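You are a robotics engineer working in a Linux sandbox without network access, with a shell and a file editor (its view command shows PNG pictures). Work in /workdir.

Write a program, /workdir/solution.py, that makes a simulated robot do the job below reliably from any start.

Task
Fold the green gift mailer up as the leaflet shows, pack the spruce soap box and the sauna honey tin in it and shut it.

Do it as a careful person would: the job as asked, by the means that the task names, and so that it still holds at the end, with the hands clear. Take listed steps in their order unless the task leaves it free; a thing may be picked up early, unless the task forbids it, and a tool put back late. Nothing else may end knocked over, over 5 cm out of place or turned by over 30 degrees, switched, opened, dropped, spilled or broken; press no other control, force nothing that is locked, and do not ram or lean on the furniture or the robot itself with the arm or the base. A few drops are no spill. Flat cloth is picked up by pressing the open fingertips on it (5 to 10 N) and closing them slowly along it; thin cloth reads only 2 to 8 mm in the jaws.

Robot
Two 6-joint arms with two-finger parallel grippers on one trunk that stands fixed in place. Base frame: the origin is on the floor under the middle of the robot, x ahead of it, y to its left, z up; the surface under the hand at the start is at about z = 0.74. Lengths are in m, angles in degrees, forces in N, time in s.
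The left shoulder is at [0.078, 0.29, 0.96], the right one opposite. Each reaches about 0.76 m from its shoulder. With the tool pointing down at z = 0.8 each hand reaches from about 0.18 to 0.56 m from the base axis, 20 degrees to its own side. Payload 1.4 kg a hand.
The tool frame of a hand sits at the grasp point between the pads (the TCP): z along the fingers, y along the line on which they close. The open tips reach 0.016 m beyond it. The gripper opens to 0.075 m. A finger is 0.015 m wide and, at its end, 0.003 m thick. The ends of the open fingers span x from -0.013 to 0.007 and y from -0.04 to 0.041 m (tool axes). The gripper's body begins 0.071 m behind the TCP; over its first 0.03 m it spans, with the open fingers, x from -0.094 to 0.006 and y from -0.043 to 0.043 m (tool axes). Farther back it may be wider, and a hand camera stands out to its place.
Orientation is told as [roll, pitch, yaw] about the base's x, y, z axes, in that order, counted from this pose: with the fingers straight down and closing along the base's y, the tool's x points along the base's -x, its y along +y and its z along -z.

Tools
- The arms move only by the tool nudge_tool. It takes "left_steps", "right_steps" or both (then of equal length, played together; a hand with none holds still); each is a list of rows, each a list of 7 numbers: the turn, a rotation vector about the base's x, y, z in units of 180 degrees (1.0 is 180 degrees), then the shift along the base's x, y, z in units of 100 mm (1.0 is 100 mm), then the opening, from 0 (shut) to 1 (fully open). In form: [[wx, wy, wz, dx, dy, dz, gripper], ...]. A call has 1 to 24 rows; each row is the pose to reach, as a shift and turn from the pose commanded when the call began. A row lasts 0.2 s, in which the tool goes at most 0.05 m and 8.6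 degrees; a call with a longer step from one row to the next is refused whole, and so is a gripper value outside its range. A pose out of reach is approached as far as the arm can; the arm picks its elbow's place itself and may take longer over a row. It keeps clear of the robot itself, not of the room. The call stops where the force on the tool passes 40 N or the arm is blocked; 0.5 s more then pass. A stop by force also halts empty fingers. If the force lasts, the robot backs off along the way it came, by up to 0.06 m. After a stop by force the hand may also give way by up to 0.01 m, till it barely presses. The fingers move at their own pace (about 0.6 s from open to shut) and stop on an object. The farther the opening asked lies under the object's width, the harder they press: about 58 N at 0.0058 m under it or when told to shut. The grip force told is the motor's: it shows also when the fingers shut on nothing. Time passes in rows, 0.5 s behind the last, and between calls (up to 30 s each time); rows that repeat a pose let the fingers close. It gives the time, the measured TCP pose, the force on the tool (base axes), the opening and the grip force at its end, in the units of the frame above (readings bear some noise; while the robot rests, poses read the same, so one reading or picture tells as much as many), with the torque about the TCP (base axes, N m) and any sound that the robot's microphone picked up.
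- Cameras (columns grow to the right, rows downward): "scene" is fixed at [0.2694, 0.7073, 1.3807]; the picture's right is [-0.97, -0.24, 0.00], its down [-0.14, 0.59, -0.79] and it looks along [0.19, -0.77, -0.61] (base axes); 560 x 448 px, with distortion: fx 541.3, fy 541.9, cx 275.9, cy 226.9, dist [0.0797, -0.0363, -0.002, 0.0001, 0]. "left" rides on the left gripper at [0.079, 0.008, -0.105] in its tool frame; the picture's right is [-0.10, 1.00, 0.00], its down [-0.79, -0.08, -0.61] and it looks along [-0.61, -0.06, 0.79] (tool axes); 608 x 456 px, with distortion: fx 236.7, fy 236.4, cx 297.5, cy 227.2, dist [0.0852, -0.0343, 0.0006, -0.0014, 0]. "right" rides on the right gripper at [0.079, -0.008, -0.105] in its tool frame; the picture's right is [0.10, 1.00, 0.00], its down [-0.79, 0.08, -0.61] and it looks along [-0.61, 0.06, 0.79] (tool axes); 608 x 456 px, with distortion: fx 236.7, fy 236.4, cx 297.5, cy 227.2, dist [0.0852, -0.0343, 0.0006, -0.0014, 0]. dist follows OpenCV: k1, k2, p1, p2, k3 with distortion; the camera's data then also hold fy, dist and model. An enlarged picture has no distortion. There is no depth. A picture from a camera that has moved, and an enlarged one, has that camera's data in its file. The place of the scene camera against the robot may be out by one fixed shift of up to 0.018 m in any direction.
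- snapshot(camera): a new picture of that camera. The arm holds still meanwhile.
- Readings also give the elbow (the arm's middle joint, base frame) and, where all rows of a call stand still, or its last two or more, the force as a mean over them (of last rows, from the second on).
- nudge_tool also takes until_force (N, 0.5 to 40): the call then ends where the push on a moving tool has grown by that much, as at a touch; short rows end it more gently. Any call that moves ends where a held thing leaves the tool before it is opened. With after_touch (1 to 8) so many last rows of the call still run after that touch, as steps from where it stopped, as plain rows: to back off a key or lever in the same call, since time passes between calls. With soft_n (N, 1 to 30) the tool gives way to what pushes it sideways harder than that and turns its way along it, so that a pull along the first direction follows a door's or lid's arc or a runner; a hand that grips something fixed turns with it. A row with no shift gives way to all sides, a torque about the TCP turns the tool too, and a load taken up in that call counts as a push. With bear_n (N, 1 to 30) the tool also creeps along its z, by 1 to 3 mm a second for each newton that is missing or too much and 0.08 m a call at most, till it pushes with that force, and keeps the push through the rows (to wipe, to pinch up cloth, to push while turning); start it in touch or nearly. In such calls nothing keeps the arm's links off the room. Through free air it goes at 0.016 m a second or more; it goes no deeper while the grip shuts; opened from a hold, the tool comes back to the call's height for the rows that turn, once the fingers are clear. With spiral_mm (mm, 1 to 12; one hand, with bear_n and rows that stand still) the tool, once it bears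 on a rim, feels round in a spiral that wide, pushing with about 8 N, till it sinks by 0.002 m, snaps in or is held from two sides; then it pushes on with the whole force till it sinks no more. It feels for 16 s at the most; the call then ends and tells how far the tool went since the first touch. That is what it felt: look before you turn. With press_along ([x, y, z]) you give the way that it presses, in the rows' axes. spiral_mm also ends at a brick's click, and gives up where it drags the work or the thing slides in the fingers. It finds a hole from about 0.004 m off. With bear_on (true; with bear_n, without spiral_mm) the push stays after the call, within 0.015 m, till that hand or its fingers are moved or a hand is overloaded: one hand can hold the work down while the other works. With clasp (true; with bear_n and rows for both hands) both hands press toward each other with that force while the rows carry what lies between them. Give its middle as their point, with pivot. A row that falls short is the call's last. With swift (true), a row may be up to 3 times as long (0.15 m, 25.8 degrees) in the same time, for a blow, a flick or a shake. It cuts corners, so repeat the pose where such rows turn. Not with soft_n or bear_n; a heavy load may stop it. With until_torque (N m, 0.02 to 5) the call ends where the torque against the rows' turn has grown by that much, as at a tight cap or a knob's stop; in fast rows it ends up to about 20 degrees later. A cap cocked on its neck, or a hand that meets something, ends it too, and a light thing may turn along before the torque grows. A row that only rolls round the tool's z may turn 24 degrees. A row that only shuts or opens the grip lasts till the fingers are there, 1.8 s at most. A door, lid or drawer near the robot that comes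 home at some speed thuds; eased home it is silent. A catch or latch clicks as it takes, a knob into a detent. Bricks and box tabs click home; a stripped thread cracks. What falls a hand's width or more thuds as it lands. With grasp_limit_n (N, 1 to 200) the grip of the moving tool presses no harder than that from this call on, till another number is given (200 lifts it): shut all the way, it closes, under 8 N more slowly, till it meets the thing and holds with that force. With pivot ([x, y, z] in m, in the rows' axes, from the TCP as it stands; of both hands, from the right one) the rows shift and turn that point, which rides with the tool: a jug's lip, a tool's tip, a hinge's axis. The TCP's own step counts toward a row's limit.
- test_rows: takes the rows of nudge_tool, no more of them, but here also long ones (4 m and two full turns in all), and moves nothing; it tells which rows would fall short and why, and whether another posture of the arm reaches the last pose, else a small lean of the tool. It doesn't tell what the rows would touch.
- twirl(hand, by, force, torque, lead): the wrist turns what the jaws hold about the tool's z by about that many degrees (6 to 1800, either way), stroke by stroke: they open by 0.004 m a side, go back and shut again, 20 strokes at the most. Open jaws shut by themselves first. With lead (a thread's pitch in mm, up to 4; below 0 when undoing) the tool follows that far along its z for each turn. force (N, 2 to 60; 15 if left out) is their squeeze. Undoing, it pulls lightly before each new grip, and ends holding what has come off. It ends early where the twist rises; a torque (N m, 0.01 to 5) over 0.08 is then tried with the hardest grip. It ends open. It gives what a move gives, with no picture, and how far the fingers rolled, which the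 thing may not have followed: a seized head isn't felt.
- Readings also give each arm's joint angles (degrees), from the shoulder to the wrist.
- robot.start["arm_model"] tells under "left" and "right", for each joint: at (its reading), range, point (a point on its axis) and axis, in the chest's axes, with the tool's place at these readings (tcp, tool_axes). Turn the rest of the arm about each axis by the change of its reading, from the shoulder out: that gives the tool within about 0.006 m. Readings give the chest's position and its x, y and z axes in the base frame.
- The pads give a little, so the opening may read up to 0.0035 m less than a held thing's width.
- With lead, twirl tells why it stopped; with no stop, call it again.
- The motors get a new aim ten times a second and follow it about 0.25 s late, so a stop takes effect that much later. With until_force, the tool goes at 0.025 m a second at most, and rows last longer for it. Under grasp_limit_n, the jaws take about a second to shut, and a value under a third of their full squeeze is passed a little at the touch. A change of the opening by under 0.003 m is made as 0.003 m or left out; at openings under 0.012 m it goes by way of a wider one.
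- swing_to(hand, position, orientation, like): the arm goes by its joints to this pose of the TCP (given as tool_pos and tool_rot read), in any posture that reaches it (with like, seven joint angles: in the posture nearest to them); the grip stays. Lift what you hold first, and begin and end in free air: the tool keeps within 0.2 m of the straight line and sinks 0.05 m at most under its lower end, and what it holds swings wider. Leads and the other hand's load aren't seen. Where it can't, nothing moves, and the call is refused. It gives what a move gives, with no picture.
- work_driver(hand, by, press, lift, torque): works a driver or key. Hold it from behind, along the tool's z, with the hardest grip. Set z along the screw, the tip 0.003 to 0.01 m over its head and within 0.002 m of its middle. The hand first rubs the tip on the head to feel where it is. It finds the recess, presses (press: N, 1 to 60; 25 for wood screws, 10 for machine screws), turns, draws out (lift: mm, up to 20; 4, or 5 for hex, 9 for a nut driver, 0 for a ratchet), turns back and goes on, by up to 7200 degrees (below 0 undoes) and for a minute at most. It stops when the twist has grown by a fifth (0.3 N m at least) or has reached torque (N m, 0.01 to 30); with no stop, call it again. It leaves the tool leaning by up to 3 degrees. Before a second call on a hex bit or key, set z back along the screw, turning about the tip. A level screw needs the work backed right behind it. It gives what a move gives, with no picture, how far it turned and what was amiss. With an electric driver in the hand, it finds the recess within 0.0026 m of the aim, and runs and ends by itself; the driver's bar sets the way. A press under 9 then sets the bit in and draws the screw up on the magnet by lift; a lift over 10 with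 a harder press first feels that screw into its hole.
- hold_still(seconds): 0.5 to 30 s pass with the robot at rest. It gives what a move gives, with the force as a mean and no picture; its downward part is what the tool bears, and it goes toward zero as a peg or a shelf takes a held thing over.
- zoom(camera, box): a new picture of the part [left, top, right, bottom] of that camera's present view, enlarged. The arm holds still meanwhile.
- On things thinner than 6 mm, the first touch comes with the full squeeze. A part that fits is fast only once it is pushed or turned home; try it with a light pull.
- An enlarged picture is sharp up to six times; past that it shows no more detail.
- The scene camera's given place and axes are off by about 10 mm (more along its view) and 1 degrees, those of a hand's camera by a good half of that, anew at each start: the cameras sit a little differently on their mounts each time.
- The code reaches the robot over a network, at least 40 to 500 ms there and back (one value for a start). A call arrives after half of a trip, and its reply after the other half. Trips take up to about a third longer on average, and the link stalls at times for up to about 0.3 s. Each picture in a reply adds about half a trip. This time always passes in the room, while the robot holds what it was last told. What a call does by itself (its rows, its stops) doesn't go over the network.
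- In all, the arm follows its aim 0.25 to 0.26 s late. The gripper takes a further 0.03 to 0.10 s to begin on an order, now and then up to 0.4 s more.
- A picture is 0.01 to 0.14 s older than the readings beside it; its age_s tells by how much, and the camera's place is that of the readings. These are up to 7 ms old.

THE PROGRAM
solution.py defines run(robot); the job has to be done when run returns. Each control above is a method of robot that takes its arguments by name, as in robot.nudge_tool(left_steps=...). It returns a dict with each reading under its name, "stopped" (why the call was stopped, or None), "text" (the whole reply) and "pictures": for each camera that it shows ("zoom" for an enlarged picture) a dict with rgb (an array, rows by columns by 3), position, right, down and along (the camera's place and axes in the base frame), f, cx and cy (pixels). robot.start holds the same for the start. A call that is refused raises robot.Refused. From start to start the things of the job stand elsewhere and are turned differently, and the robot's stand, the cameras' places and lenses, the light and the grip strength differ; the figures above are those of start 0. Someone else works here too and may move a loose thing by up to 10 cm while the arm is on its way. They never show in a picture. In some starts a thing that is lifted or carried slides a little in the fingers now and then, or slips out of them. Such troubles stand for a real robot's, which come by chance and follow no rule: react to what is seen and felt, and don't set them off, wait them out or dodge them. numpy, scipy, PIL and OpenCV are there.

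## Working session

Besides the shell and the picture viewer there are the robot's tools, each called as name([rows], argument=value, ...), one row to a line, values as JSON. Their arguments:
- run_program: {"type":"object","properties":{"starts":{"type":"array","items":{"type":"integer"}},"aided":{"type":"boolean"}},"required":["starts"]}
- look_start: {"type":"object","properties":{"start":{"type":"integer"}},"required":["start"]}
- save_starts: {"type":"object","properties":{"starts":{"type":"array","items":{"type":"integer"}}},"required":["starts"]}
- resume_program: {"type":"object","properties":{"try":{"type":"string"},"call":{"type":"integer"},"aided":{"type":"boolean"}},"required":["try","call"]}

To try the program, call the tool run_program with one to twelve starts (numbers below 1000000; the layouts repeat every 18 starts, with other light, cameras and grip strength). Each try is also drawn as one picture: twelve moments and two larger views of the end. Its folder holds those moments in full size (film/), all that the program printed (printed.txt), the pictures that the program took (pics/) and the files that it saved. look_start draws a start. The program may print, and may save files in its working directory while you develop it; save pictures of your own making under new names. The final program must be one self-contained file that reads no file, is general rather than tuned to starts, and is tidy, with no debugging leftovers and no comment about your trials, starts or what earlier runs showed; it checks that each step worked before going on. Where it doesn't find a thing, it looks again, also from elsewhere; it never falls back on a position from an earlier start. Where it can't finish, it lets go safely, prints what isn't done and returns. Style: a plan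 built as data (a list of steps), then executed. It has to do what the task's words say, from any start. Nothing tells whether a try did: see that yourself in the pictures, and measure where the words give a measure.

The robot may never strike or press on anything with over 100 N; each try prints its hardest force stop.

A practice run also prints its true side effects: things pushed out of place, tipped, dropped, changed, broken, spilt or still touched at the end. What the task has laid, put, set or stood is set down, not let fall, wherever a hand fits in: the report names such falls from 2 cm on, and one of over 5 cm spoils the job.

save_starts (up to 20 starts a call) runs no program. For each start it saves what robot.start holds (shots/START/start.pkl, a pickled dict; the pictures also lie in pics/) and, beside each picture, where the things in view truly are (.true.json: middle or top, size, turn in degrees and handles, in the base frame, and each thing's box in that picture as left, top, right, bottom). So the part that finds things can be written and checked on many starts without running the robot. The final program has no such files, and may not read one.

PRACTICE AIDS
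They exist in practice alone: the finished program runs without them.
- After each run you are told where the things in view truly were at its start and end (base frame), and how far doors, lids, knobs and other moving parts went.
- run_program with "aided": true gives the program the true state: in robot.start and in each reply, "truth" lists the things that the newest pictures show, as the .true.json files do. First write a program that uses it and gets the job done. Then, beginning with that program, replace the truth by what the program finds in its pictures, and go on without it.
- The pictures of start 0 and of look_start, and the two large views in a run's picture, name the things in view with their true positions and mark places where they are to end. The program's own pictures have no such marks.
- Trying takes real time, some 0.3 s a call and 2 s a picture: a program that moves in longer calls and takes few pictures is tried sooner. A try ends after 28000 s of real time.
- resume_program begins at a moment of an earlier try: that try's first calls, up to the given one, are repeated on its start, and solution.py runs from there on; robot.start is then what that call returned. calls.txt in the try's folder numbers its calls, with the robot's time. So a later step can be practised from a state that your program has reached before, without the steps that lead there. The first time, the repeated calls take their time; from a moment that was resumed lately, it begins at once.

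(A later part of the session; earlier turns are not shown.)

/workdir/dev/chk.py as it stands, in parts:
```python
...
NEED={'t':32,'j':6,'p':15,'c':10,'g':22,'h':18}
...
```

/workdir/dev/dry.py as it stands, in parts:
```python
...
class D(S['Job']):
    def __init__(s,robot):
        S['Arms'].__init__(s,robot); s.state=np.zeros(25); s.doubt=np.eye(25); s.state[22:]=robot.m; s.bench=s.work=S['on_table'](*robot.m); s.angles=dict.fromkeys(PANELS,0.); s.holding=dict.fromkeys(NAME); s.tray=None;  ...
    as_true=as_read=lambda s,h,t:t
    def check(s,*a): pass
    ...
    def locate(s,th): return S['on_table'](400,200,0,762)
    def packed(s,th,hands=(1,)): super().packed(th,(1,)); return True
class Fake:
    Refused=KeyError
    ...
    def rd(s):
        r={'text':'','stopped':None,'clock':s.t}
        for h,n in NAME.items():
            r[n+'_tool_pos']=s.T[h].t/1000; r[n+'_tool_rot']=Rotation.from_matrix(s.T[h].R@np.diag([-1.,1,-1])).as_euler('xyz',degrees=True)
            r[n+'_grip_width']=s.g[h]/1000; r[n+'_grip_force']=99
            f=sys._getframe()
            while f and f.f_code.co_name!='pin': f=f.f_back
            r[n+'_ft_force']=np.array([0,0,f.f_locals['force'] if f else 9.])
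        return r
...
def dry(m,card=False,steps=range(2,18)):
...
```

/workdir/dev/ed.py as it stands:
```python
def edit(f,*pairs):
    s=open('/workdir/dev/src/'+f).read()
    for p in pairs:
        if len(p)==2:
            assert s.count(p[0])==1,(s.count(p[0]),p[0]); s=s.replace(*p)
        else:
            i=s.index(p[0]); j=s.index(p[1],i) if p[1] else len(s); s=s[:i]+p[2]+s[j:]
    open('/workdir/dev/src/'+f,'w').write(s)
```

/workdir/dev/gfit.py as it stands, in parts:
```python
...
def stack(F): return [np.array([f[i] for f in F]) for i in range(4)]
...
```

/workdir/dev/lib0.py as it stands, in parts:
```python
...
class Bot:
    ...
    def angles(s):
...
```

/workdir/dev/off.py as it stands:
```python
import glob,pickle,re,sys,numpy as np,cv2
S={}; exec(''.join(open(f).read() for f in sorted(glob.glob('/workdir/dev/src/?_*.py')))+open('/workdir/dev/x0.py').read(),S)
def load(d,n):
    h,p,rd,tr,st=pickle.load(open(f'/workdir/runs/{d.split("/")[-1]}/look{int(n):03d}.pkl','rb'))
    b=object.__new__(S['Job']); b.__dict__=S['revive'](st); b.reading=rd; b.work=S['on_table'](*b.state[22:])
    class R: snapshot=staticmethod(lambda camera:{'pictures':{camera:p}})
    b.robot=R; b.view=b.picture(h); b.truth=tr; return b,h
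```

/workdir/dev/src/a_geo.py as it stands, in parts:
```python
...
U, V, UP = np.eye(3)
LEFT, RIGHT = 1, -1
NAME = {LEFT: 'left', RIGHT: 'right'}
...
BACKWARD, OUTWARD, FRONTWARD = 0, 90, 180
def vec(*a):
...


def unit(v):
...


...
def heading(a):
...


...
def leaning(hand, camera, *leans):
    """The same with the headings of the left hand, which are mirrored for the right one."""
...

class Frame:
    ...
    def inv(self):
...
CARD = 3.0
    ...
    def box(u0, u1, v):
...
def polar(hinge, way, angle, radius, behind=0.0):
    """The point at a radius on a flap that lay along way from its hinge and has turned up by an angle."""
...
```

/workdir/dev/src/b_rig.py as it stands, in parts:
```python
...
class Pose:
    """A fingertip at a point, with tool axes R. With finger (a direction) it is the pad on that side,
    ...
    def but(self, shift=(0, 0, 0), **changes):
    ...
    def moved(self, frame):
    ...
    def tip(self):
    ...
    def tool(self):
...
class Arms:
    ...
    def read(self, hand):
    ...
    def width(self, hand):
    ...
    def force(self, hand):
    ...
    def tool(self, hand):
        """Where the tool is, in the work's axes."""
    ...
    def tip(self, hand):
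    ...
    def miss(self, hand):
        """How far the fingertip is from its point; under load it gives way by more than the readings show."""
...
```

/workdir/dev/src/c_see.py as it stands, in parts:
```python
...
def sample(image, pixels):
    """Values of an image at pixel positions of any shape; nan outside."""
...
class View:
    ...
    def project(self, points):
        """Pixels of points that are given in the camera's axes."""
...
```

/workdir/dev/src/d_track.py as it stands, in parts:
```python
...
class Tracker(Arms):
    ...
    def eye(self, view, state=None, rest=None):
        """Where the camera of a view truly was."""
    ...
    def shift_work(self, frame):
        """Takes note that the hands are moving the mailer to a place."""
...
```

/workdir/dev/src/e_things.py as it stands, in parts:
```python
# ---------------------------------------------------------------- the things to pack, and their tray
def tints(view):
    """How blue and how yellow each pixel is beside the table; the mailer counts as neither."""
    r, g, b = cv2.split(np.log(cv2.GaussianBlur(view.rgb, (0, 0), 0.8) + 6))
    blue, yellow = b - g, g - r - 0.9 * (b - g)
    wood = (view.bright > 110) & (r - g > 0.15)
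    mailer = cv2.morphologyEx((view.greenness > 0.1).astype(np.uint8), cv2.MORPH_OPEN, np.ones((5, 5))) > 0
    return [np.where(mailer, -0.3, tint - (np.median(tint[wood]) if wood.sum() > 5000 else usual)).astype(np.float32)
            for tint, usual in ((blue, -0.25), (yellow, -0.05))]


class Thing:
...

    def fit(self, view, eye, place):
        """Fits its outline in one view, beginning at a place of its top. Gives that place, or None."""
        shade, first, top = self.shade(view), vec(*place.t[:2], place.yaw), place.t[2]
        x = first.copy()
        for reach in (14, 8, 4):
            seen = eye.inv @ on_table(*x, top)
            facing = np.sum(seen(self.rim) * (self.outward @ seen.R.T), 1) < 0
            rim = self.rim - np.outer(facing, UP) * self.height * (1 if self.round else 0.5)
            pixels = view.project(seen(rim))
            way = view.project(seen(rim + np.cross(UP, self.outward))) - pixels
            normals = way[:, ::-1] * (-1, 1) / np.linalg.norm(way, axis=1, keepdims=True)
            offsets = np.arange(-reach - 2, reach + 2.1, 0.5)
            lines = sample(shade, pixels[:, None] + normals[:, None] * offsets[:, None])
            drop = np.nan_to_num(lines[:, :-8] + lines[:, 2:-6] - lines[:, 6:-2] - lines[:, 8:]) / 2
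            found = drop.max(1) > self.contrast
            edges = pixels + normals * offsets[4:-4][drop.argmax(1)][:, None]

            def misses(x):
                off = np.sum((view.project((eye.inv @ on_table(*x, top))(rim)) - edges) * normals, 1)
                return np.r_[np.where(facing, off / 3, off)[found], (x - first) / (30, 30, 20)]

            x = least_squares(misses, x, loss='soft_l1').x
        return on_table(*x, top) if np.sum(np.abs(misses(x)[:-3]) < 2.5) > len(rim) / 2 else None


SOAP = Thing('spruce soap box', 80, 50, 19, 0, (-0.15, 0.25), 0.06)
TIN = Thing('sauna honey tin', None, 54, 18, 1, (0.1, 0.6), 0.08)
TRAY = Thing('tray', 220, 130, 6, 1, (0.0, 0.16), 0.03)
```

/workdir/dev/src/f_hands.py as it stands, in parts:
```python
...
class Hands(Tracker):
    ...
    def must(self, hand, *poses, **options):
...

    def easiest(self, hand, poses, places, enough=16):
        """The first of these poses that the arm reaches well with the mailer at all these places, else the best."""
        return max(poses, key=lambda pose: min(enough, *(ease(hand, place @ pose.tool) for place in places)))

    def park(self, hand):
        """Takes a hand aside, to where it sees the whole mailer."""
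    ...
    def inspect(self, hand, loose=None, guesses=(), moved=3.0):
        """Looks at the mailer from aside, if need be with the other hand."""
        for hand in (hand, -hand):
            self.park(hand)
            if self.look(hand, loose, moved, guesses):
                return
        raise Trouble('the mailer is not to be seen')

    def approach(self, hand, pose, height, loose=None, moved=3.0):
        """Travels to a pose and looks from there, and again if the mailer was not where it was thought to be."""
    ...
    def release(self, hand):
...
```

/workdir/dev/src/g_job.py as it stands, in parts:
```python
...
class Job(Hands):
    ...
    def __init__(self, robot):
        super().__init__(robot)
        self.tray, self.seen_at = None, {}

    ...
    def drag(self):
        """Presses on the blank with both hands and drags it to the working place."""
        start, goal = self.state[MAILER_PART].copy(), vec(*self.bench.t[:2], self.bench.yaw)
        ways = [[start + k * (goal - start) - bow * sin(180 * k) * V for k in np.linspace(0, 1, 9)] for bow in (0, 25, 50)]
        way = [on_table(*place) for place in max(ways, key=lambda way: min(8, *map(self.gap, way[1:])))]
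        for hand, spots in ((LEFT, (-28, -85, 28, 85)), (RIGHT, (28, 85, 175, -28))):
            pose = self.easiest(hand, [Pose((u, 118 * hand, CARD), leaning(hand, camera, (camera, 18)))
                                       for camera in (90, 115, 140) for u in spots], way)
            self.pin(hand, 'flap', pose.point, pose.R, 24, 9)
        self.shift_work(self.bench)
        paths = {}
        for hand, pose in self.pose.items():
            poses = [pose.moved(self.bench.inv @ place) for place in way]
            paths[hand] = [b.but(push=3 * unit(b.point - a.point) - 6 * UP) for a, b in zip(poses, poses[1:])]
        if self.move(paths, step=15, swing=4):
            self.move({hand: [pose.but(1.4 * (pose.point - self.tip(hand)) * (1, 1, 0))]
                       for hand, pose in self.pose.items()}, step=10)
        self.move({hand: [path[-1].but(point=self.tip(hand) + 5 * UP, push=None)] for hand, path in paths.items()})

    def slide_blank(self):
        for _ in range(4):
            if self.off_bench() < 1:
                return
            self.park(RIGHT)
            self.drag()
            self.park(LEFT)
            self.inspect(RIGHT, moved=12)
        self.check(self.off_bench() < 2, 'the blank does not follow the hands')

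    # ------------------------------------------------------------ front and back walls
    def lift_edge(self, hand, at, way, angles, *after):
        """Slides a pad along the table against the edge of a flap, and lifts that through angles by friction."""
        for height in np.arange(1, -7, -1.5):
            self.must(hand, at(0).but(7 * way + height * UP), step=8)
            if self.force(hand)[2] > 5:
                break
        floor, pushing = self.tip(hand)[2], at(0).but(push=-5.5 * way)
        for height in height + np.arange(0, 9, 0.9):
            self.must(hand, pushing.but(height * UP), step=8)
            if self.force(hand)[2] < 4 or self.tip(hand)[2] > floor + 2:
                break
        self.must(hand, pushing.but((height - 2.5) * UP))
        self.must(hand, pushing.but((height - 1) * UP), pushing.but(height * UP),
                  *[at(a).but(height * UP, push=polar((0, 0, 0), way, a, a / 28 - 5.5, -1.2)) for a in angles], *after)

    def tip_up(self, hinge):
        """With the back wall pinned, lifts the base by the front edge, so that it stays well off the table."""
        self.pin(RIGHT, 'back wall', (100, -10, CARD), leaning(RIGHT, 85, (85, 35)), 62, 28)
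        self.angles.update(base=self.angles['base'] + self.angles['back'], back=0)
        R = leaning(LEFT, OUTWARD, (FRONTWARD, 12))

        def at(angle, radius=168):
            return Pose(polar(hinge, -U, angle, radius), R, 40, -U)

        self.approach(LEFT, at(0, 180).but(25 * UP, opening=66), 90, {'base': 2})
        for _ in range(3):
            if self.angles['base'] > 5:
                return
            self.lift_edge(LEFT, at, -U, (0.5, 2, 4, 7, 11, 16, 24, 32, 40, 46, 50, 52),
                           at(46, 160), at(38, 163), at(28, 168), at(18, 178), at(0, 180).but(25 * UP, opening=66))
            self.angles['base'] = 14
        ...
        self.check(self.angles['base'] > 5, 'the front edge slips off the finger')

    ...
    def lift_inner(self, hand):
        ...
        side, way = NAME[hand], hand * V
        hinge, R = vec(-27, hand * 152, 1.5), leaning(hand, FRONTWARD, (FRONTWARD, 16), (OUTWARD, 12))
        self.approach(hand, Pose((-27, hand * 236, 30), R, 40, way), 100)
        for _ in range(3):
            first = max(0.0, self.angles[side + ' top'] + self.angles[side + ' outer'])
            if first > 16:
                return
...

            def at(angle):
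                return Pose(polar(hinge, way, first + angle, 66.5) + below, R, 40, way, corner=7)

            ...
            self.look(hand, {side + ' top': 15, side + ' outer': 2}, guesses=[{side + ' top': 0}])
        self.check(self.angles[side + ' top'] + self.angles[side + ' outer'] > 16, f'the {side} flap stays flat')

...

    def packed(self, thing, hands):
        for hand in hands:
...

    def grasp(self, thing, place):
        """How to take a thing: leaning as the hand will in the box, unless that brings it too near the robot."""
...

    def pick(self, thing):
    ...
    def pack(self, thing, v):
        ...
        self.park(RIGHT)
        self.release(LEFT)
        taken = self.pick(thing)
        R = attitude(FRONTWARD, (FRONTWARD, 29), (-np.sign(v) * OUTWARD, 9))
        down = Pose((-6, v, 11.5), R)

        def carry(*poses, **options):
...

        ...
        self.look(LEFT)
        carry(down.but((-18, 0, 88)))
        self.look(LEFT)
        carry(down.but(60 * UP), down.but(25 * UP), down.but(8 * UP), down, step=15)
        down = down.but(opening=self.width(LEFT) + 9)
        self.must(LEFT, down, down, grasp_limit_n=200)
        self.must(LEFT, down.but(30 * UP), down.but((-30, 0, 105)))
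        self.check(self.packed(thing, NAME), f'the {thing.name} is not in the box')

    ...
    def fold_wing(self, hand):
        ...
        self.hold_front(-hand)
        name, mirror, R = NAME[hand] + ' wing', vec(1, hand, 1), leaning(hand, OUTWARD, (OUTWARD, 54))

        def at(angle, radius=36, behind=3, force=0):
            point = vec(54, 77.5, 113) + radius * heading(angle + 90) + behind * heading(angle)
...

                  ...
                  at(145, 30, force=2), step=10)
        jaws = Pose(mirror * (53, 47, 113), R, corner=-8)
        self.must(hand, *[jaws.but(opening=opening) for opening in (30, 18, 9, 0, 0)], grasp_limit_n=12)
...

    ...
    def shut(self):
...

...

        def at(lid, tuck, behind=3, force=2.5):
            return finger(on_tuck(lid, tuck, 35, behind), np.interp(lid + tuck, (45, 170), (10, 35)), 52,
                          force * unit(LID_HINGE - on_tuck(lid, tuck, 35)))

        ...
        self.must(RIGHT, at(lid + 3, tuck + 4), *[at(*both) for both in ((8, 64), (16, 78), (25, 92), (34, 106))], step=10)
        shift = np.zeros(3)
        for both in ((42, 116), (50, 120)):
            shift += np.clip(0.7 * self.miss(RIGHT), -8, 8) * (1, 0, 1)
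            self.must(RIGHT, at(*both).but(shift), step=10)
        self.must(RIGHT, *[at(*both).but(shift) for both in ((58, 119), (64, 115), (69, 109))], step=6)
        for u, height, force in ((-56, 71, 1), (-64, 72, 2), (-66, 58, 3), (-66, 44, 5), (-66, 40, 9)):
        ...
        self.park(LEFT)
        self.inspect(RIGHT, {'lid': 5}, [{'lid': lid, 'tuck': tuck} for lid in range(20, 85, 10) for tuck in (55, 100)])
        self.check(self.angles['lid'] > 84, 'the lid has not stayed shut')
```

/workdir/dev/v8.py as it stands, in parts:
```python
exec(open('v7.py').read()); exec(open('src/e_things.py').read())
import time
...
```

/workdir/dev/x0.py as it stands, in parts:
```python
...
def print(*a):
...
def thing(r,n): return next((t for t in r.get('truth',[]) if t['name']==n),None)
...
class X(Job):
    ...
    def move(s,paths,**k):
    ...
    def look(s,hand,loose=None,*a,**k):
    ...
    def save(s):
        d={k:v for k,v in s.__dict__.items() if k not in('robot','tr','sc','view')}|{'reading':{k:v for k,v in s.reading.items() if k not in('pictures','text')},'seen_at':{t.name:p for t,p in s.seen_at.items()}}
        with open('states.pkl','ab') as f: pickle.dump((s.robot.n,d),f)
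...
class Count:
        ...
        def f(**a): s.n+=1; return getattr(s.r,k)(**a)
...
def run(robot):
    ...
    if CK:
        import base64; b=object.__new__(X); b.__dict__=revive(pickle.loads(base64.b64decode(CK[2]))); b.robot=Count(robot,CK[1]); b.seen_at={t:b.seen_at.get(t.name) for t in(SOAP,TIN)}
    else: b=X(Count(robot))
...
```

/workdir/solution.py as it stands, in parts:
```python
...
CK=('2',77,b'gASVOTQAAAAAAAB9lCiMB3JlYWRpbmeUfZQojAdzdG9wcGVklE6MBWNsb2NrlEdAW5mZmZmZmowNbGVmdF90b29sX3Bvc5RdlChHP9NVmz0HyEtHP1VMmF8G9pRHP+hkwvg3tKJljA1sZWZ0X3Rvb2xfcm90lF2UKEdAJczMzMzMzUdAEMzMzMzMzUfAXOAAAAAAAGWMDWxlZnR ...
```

```bash
cd /workdir/dev; python3 - <<'E'
from ed import edit
edit('f_hands.py',("    def easiest(self",'''    def push_on(self, hand, poses, shift=(0, 0, 0)):
        """Pushes through poses one by one, making up for how far the finger has given way; gives that shift."""
        for pose in poses:
            shift = np.clip(shift + np.clip(0.7 * self.miss(hand), -8, 8) * (1, 0, 1), -20, 20)
            self.must(hand, pose.but(shift), step=10)
        return shift

    def easiest(self'''))
edit('e_things.py',("    def fit(self, view, eye, place):",'''    def lies_in(self, view, eye, box):
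        """Whether its top is seen on the green floor of the box at a place."""
        u, v = np.mgrid[-44:45:2, -70:71:2]
        points = eye.inv(box(np.dstack([u, v, np.full(u.shape, CARD + self.height)])))
        r, g, b = cv2.split(sample(cv2.GaussianBlur(view.rgb, (0, 0), 1.5), view.project(points)))
        its = (r > np.maximum(0.85 * g, 15)) & ((b < 0.62 * g) == (self.tint == YELLOW))
        area = 4 * cv2.morphologyEx(its.astype(np.uint8), cv2.MORPH_OPEN, np.ones((4, 4))).sum()
        return area > 0.4 * cv2.contourArea(np.float32(self.rim[:, :2]))

    def fit(self, view, eye, place):'''),
("def tints(view):","BLUE, YELLOW = 0, 1\n\n\ndef tints(view):"),
("50, 19, 0, (","50, 19, BLUE, ("),("54, 18, 1, (","54, 18, YELLOW, ("),("130, 6, 1, (","130, 6, YELLOW, ("))
edit('g_job.py',
("        self.shift_work(self.bench)\n        paths = {}","    def slide_blank",'''        self.shift_work(self.bench)
        paths = {hand: [pose.moved(self.bench.inv @ place) for place in way] for hand, pose in self.pose.items()}
        lengths = {hand: np.linalg.norm(path[-1].point - path[0].point) for hand, path in paths.items()}
        press = {hand: 4 + 8 * length / max(lengths.values()) for hand, length in lengths.items()}
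        push = {hand: -pose.push[2] for hand, pose in self.pose.items()}

        def at(hand, k):
            way_on = unit(paths[hand][k].point - paths[hand][k - 1].point)
            return paths[hand][k].but(push=min(0.45 * press[hand], lengths[hand] / 3) * way_on - push[hand] * UP)

        for stretch in ((1,), (2, 3), (4, 5), (6, 7), (8,)):
            for hand in NAME:
                push[hand] += np.clip(0.4 * (press[hand] - self.force(hand)[2]), -3, 3)
            if not self.move({hand: [at(hand, k) for k in stretch] for hand in NAME}, step=15, swing=4):
                break
        self.move({hand: [pose.but(point=self.tip(hand) + 7 * UP, push=None)] for hand, pose in self.pose.items()})

'''),
("    def lift_edge(self","    def tip_up",'''    def lift_edge(self, hand, at, way, angles, *after):
        """Slides a pad along the table against the edge of a flap, bears down so that it gets to the very foot
        of that edge, and lifts it through angles."""
        for height in np.arange(1, -7, -1.5):
            self.must(hand, at(0).but(7 * way + height * UP), step=8)
            if self.force(hand)[2] > 7:
                break
        height, push = height - 1, 0.0
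        for _ in range(6):
            self.must(hand, at(0).but(height * UP, push=-6 * way), step=8)
            if self.force(hand)[2] < 8:
                break
            height += 0.9
        for _ in range(4):
            push += 0.5 * (22 - self.force(hand)[2])
            self.must(hand, at(0).but(height * UP, push=-7 * way - push * UP))
            if self.force(hand)[2] > 17:
                break
        self.must(hand, *[at(0).but(height * UP, push=-7 * way - share * push * UP) for share in (0.5, 0)],
                  *[at(a).but(height * UP, push=polar((0, 0, 0), way, a, a / 22 - 6.5, -1.2)) for a in angles], *after)

'''),
("""        R = leaning(LEFT, OUTWARD, (FRONTWARD, 12))

        def at(angle, radius=168):
            return Pose(polar(hinge, -U, angle, radius), R, 40, -U)
""","""
        def at(angle, radius=168):
            R = leaning(LEFT, OUTWARD, (FRONTWARD, np.interp(angle, (7, 30), (6, 12))))
            return Pose(polar(hinge, -U, angle, radius), R, 66, -U)
"""),
("at(0, 180).but(25 * UP, opening=66), 90","at(0, 180).but(25 * UP), 90"),("at(0, 180).but(25 * UP, opening=66))","at(0, 180).but(25 * UP))"),
("(FRONTWARD, 16), (OUTWARD, 12))\n        self.approach(hand, Pose((-27, hand * 236, 30), R, 40, way), 100)","(FRONTWARD, 16), (OUTWARD, 9))\n        self.approach(hand, Pose((-27, hand * 236, 30), R, 46, way), 100)"),
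("below, R, 40, way, corner=7)","below, R, 46, way, corner=7)"),("if first > 16:","if first > 12:"),("' outer'] > 16, f","' outer'] > 12, f"),
("    def packed(self","    def grasp(self",'''    def packed(self, thing):
        """Looks into the box, if need be with both hands."""
        for hand in NAME:
            R = leaning(hand, OUTWARD, (OUTWARD, 8), (FRONTWARD, 9))
            self.approach(hand, Pose((-22, 40 * hand, 130), R, 74), 125)
            seen = thing.lies_in(self.view, self.eye(self.view), self.work)
            self.park(hand)
            if seen:
                return True
        return False

'''),
("        self.release(LEFT)\n        taken = self.pick(thing)\n","        self.release(LEFT)\n        if thing in self.over_box and self.packed(thing):\n            return\n        taken = self.pick(thing)\n"),
("        carry(down.but((-18, 0, 88)))\n","        self.over_box.add(thing)\n        carry(down.but((-18, 0, 88)))\n"),
("""        carry(down.but(60 * UP), down.but(25 * UP), down.but(8 * UP), down, step=15)
        down = down.but(opening=self.width(LEFT) + 9)
""","""        carry(down.but(60 * UP), down.but(26 * UP), step=15)
        for height in (18, 10, 4, 0):
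            carry(down.but(height * UP))
            if self.force(LEFT)[2] > 7:
                break
        down = down.but(height * UP, opening=self.width(LEFT) + 9)
"""),
("self.check(self.packed(thing, NAME), f","self.check(self.packed(thing), f"),
("self.tray, self.seen_at = None, {}","self.tray, self.seen_at, self.over_box = None, {}, set()"),
("        def at(angle, radius=36, behind=3, force=0):","        jaws = Pose(mirror",'''        def at(angle, radius=37, behind=3, force=0):
            point = vec(54, 77.5, 107) + radius * heading(angle + 90) + behind * heading(angle)
            return Pose(mirror * point, R, np.interp(angle, (0, 60), (14, 56)), -U, -force * mirror * heading(angle), -8)

        self.approach(hand, at(0, behind=26).but(40 * hand * V), 120, {'lid': 2})
        self.must(hand, at(0, behind=26))
        self.must(hand, at(0), at(20, behind=0, force=4), step=10)
        shift = self.push_on(hand, [at(a, behind=0, force=4) for a in (42, 64, 86)])
        self.must(hand, at(108, 34, force=4).but(shift), at(128, 32, force=3).but(shift / 2), at(145, 30, force=3), step=10)
'''),("(53, 47, 113)","(53, 47, 107)"),("leaning(hand, OUTWARD, (OUTWARD, 54))","leaning(hand, OUTWARD, (OUTWARD, 56))"),
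("(10, 35)), 52,","(10, 35)), 39,"),
("""        shift = np.zeros(3)
        for both in ((42, 116), (50, 120)):
            shift += np.clip(0.7 * self.miss(RIGHT), -8, 8) * (1, 0, 1)
            self.must(RIGHT, at(*both).but(shift), step=10)
""","        shift = self.push_on(RIGHT, [at(43, 114), at(51, 118)])\n"),("((58, 119), (64, 115), (69, 109))","((58, 117), (64, 113), (69, 108))"),
("""        self.inspect(RIGHT, {'lid': 5}, [{'lid': lid, 'tuck': tuck} for lid in range(20, 85, 10) for tuck in (55, 100)])
""","""        guesses = [{'lid': lid, 'tuck': tuck} for lid in range(0, 85, 10) for tuck in (50, 75, 100)]
        self.inspect(RIGHT, {'lid': 5, 'tuck': 5}, guesses)
"""))
edit('f_hands.py',('''        for hand in (hand, -hand):
            self.park(hand)
            if self.look(hand, loose, moved, guesses):
                return
''','''        for hand in (hand, hand, -hand, hand):
            self.park(hand)
            before = self.tip(hand)
            if self.look(hand, loose, moved, guesses) and np.linalg.norm(self.tip(hand) - before) < 45:
                return
'''),("from aside, if need be with the other hand.","from aside; again if it was far from its place, and if need be with the other hand."))
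s=open('x0.py').read(); s=s.replace("'seen_at':{t.name:p for t,p in s.seen_at.items()}}","'seen_at':{t.name:p for t,p in s.seen_at.items()},'over_box':set()}").replace("b.robot=Count(robot,CK[1]);","b.robot=Count(robot,CK[1]); b.over_box=set();"); open('x0.py','w').write(s)
s=open('dry.py').read(); s=s.replace("    def packed(s,th,hands=(1,)): super().packed(th,(1,)); return True\n","    view=None; over_box=set(); eye=lambda s,v:None\nS['Thing'].lies_in=lambda *a:True\n").replace("s.seen_at={}","s.seen_at={}; s.over_box=set()").replace("if f else 9.])","if f else 7.5 if 'lift_edge' in str([x.function for x in __import__('inspect').stack(0)[:8]]) else 6.])"); open('dry.py','w').write(s)
E
cat > t1.py <<'E'
from off import *
o=''
for d in sorted(glob.glob('../runs/07[57]_*')):
    for m in re.finditer(r'(\d+)  find (\w+) +(\S+) (\d+),(-\d+)',open(d+'/log.txt').read()):
        b,h=load(d,m[1]); v=b.view
        if b.tool(h).t[2]<120 or abs(b.tool(h).t[1])>70: continue
        o+=f' {m[2][:2]}:'+''.join(str(int(S[t].lies_in(v,b.eye(v),b.work))) for t in('SOAP','TIN'))
print(o)
E
python3 t1.py; cat > scan.py <<'E'
exec(open('dry.py').read().split("if __name__")[0])
import copy
R0=dry((400,-100,-10),steps=range(2,int(sys.argv[1]))); st=range(int(sys.argv[1]),int(sys.argv[2])+1)
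for m in eval(sys.argv[3]):
    R=Fake(*m); R.job=b=D(R); b.angles=dict(R0.job.angles); b.stage=0; b.park(1); b.park(-1); R.seen={}
    for k,(w,f,*a) in enumerate(p for p in S['PLAN'] if p[1] is not S['Job'].choose_bench):
        if k in st: b.stage=k; f(b,*a)
    o={}
    for k,v in R.seen.items():
        for n,x in v.items():
            if x<min(NEED[n[0]]+6,o.get(n,(1e9,))[0]): o[n]=(x,f"{k[0]}{k[1].split(':')[0][:5]}")
    print(m,*[f'{n}={x:.0f}@{w}' for n,(x,w) in o.items()])
E
python3 scan.py 12 17 "[(x,y,a) for x in (375,395) for y in (-95,-60,-30) for a in (-9,0)]"; python3 dry.py 395 -95 -9 0 card | grep -E "^(1[0-7]) " | sed -E 's/ c.:front=-?[01]//; s/<[^ ]*//' | grep "="
```

```text
 sp:10 sa:11 sp:11 sa:11 sp:10 sa:11 sp:10 sa:11 sp:10 sp:10 sa:11 sp:10 sa:11 sp:10 sa:11 sp:10 sa:11 sa:11 sp:11 sa:11 sa:11 sp:10 sa:11
(375, -95, -9) tL=5@13nudge hh=16@16nudge
(375, -95, 0) tL=5@13nudge hh=16@16nudge jR=7@15nudge jload=8@14nudge
(375, -60, -9) tL=5@13nudge hh=15@16nudge
(375, -60, 0) tL=5@13nudge hh=16@16nudge
(375, -30, -9) tL=5@13nudge hh=15@16nudge
(375, -30, 0) tL=5@13nudge hh=15@16nudge
(395, -95, -9) tL=5@13nudge hh=15@16nudge
(395, -95, 0) tL=5@13nudge hh=16@16nudge jR=8@15nudge jload=9@14nudge
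(395, -60, -9) tL=5@13nudge hh=15@16nudge
(395, -60, 0) tL=5@13nudge hh=16@16nudge
(395, -30, -9) tL=5@13nudge hh=15@16nudge
(395, -30, 0) tL=5@13nudge hh=15@16nudge jR=11@16nudge
10 stand_outer:1211 tL=24
10 settle:802 tL=21
10 stand_outer:1213 tL=26 cL:left inner=-1
10 stand_outer:1215 cL:left wing=8
10 roll_over:1239 cL:left inner=-1
10 roll_over:1242 cL:left inner=-1
10 seat_tabs:1250 cL:left inner=-1
10 seat_tabs:1251 cL:left inner=-1 cL:left outer=-1
10 seat_tabs:1252 cL:left outer=-1
10 seat_tabs:1254 cL:left inner=-1 cL:left top=-1 cL:left outer=-1
10 seat_tabs:1257 cL:left inner=-1
10 withdraw:852 cL:left inner=-1
11 release:857 cR:right front ear=7
11 withdraw:852 cR:right front ear=8
11 stand_outer:1213 cR:right inner=-0
11 stand_outer:1215 cR:right wing=9
11 roll_over:1239 cR:right inner=-1
11 roll_over:1242 cR:right inner=-1
11 seat_tabs:1250 cR:right inner=-1
11 seat_tabs:1251 cR:right inner=-1 cR:right top=-1
11 seat_tabs:1252 cR:right top=-1
11 seat_tabs:1254 cR:right inner=-1 cR:right top=-1
11 seat_tabs:1257 cR:right inner=-1
11 withdraw:852 cR:right inner=-1
12 release:857 cL:left inner=10
12 withdraw:852 cL:left inner=10
12 pick:1334 tL=14
12 pick:1336 tL=5
12 pick:1338 tL=8
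12 pack:1361 cL:tuck=8 cL:lid=8
12 pack:1363 cL:front=9 cL:lid=9
12 pack:1367 cL:front=8
12 pack:1368 cL:lid=10
12 park:827 cL:tuck=2
13 pick:1334 tL=14
13 pick:1336 tL=5
13 pick:1338 tL=8
13 pack:1361 cL:tuck=8 cL:lid=8
13 pack:1363 cL:lid=9
13 pack:1367 cL:front=8
13 pack:1368 cL:lid=10
13 park:827 cL:tuck=2
14 fold_wing:1383 cR:right wing=2
14 fold_wing:1385 cR:right wing=5
14 fold_wing:1387 cR:right wing=-1 cR:lid=2
14 fold_wing:1389 cR:right wing=4
15 release:857 cL:left inner=10
15 withdraw:852 cL:left inner=10
15 take_front:893 cR:right wing=8 cR:right top=8
15 take_front:894 cR:right inner=9
15 fold_wing:1383 cL:left wing=2
15 fold_wing:1385 cL:left wing=5
15 fold_wing:1387 cL:left wing=-1 cL:lid=2
15 fold_wing:1389 cL:left wing=4
16 release:857 cR:right inner=8
16 withdraw:852 cR:right inner=8 cR:right wing=10
16 bend_tuck:1411 cR:tuck=-1
16 bend_tuck:1413 cR:tuck=2 hh=15
17 shut:1447 cR:tuck=-0
```

```bash
cd /workdir/dev; wc -l src/*.py; cat src/h_plan.py; cat src/f_hands.py
```

```text
  213 src/a_geo.py
  157 src/b_rig.py
  147 src/c_see.py
  163 src/d_track.py
  100 src/e_things.py
  139 src/f_hands.py
  538 src/g_job.py
   49 src/h_plan.py
 1506 total


# ---------------------------------------------------------------- the plan
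PLAN = [
    ('find the mailer and the tray', Job.survey),
    ('choose a place for folding the walls', Job.choose_bench, (376, -105, -22)),
    ('slide the blank there', Job.slide_blank),
    ('raise the front wall', Job.raise_front),
    ('fold the back wall up', Job.fold_back),
    ('fold the front wall up', Job.fold_front),
    ('choose a place for folding the ears', Job.choose_bench, (405, -105, -13)),
    ('turn the right back ear in', Job.fold_ear, RIGHT, 'back'),
    ('turn the right front ear in', Job.fold_ear, RIGHT, 'front'),
    ('turn the left back ear in', Job.fold_ear, LEFT, 'back'),
    ('turn the left front ear in', Job.fold_ear, LEFT, 'front'),
    ('set the back wall square', Job.square_back),
    ('choose a place for rolling the left side', Job.choose_bench, (400, -105, -13), (-42, 246, 0), (-12, 246, 0)),
    ('roll the left side over its ears', Job.roll_side, LEFT),
    ('choose a place for the rest', Job.choose_bench, (396, -95, -9)),
    ('roll the right side over its ears', Job.roll_side, RIGHT),
    ('pack the spruce soap box', Job.pack, SOAP, -35),
    ('pack the sauna honey tin', Job.pack, TIN, 31),
    ('fold the right wing of the lid', Job.fold_wing, RIGHT),
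    ('fold the left wing of the lid', Job.fold_wing, LEFT),
    ('fold the tuck flap', Job.bend_tuck),
    ('shut the lid', Job.shut),
]
TRIES = 3


def attempt(job, what, step, *arguments):
    """Does one step of the plan, again after a trouble; tells whether it worked."""
    for _ in range(TRIES):
        try:
            step(job, *arguments)
            return True
        except (Trouble, job.robot.Refused) as trouble:
            print(f'Trouble in the step "{what}": {trouble}.')
            job.let_go()
    return False


def run(robot):
    job = Job(robot)
    for number, step in enumerate(PLAN):
        if not attempt(job, *step):
            print('Not done: ' + '; '.join(what for what, *_ in PLAN[number:]) + '.')
            return
    print('The mailer is folded, packed and shut.')


# ---------------------------------------------------------------- moves that the steps share
class Hands(Tracker):
    """Looking before touching, holding the mailer, and letting it go."""

    def __init__(self, robot):
        super().__init__(robot)
        self.holding = dict.fromkeys(NAME)
        self.bench = None

    def check(self, fine, trouble):
        if not fine:
            raise Trouble(trouble)

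    def must(self, hand, *poses, **options):
        self.check(self.go(hand, *poses, **options), f'the {NAME[hand]} arm did not get through its move')

    def settle(self, hand, pose):
        """Goes to a pose and makes up for what the readings show to be amiss; gives the shift that this took."""
        shift = np.zeros(3)
        self.must(hand, pose, step=15)
        for _ in range(3):
            miss = pose.point - self.tip(hand)
            if np.linalg.norm(miss) < 2:
                break
            shift = shift + 0.7 * np.clip(miss, -8, 8)
            self.must(hand, pose.but(shift))
        return shift

    def push_on(self, hand, poses, shift=(0, 0, 0)):
        """Pushes through poses one by one, making up for how far the finger has given way; gives that shift."""
        for pose in poses:
            shift = np.clip(shift + np.clip(0.7 * self.miss(hand), -8, 8) * (1, 0, 1), -20, 20)
            self.must(hand, pose.but(shift), step=10)
        return shift

    def easiest(self, hand, poses, places, enough=16):
        """The first of these poses that the arm reaches well with the mailer at all these places, else the best."""
        return max(poses, key=lambda pose: min(enough, *(ease(hand, place @ pose.tool) for place in places)))

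    def park(self, hand):
        """Takes a hand aside, to where it sees the whole mailer."""
        self.release(hand)
        poses = [Pose((u, 180 * hand, 135), leaning(hand, camera, (OUTWARD, 20)), 70)
                 for camera in (125, 155) for u in (-20, 20, 60, -60)]
        self.travel(hand, self.easiest(hand, poses, [self.work]), 125)

    def inspect(self, hand, loose=None, guesses=(), moved=3.0):
        """Looks at the mailer from aside; again if it was far from its place, and if need be with the other hand."""
        for hand in (hand, hand, -hand, hand):
            self.park(hand)
            before = self.tip(hand)
            if self.look(hand, loose, moved, guesses) and np.linalg.norm(self.tip(hand) - before) < 45:
                return
        raise Trouble('the mailer is not to be seen')

    def approach(self, hand, pose, height, loose=None, moved=3.0):
        """Travels to a pose and looks from there, and again if the mailer was not where it was thought to be."""
        self.release(hand)
        for _ in range(3):
            self.check(self.travel(hand, pose, height), f'the {NAME[hand]} hand does not get to the mailer')
            before = self.tip(hand)
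            if not self.look(hand, loose, moved):
                self.inspect(hand, loose, moved=20)
            elif np.linalg.norm(self.tip(hand) - before) < 15:
                return
        raise Trouble('the mailer does not keep its place')

    def withdraw(self, hand, distance=80):
        pose = self.here(hand) if hand in self.adrift else self.pose[hand].but(push=None)
        self.go(hand, pose, pose.but(-distance * pose.R[:, 2]))

    def release(self, hand):
        if self.holding[hand] == 'front wall':
            pose = self.pose[hand].but(push=None)
            self.go(hand, pose, pose.but(opening=20), pose.but(opening=40))
        if self.holding[hand]:
            self.withdraw(hand, 40 if 'flap' in self.holding[hand] else 90)
        self.holding[hand] = None

    def pin(self, hand, what, point, R, opening, force, loose=None):
        """Presses the fingertips on a point of the mailer, and stays."""
        lowest = min(R[2] @ (x, side * (opening / 2 + 3), 0) for x in (-8, 7) for side in (-1, 1))
        pose, push = Pose(point - lowest * UP, R, opening), 0.5 * force
        self.approach(hand, pose.but(-28 * R[:, 2]), point[2] + 75, loose)
        if not opening:
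            pose = pose.but(self.settle(hand, pose.but(7 * UP)))
        self.must(hand, pose.but(6 * UP), pose.but(UP), step=8)
        self.holding[hand] = what
        if 'flap' in what:
            self.angles.update(base=0, back=self.angles['back'] + self.angles['base'])
        for _ in range(4):
            self.must(hand, pose.but(push=-push * UP))
            self.check(abs(self.tip(hand)[2] - pose.point[2]) < 14, f'the fingers have missed the {what}')
            lack = force - self.force(hand)[2]
            if lack < 3:
                break
            push += 0.5 * lack
        self.check(lack < force / 2, f'the {what} is not held down')

    def off_bench(self):
        """How far the mailer lies from its working place, as a share of what is allowed."""
        off = self.bench.inv @ self.work
        return max(np.linalg.norm(off.t) / 12, abs(off.yaw) / 4)

    def take_front(self, hand):
        if self.holding[-hand] or hand * self.tool(-hand).t[1] > -140:
            self.park(-hand)
        walled = self.angles[NAME[hand] + ' outer'] > 60
        pose = Pose((-55, hand * 32, 35) if walled else (-55, hand * 38, 30), leaning(hand, OUTWARD, (OUTWARD, 42)), 42)
        self.approach(hand, pose.but(-60 * pose.R[:, 2]), 95, {'back': 4})
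        self.must(hand, pose)
        self.must(hand, *[pose.but(opening=opening) for opening in (25, 10, 0, 0)], grasp_limit_n=200)
        self.holding[hand] = 'front wall'
        self.check(0.8 < self.width(hand) < 9, 'the front wall is not in the jaws')
        self.angles['front'] = 90
        self.pose[hand] = pose.but(UP * (self.tip(hand)[2] - pose.point[2]), opening=0)

    def hold_front(self, hand):
        """Takes the front wall with one hand, draws the mailer to its working place and bears down on it."""
        if self.holding[hand] != 'front wall' or hand in self.adrift:
            self.take_front(hand)
        if self.off_bench() > 1.2:
            if self.tip(-hand)[2] < 110:
                self.park(-hand)
            self.shift_work(self.bench)
            self.must(hand, self.pose[hand].but(push=None), step=15)
        if self.pose[hand].push is None:
            self.must(hand, self.pose[hand].but(push=-12 * UP))

    def let_go(self):
        """Frees both hands from whatever they touch."""
        for hand in sorted(NAME, key=lambda hand: bool(self.holding[hand])):
            if hand in self.pose and not self.holding[hand] and self.tip(hand)[2] < 215:
                pose = self.here(hand)
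                self.go(hand, pose.but(opening=min(75, max(30, self.width(hand) + 8))), grasp_limit_n=200)
                self.withdraw(hand, np.clip(130 - self.tip(hand)[2], 40, 90))
            self.release(hand)
```

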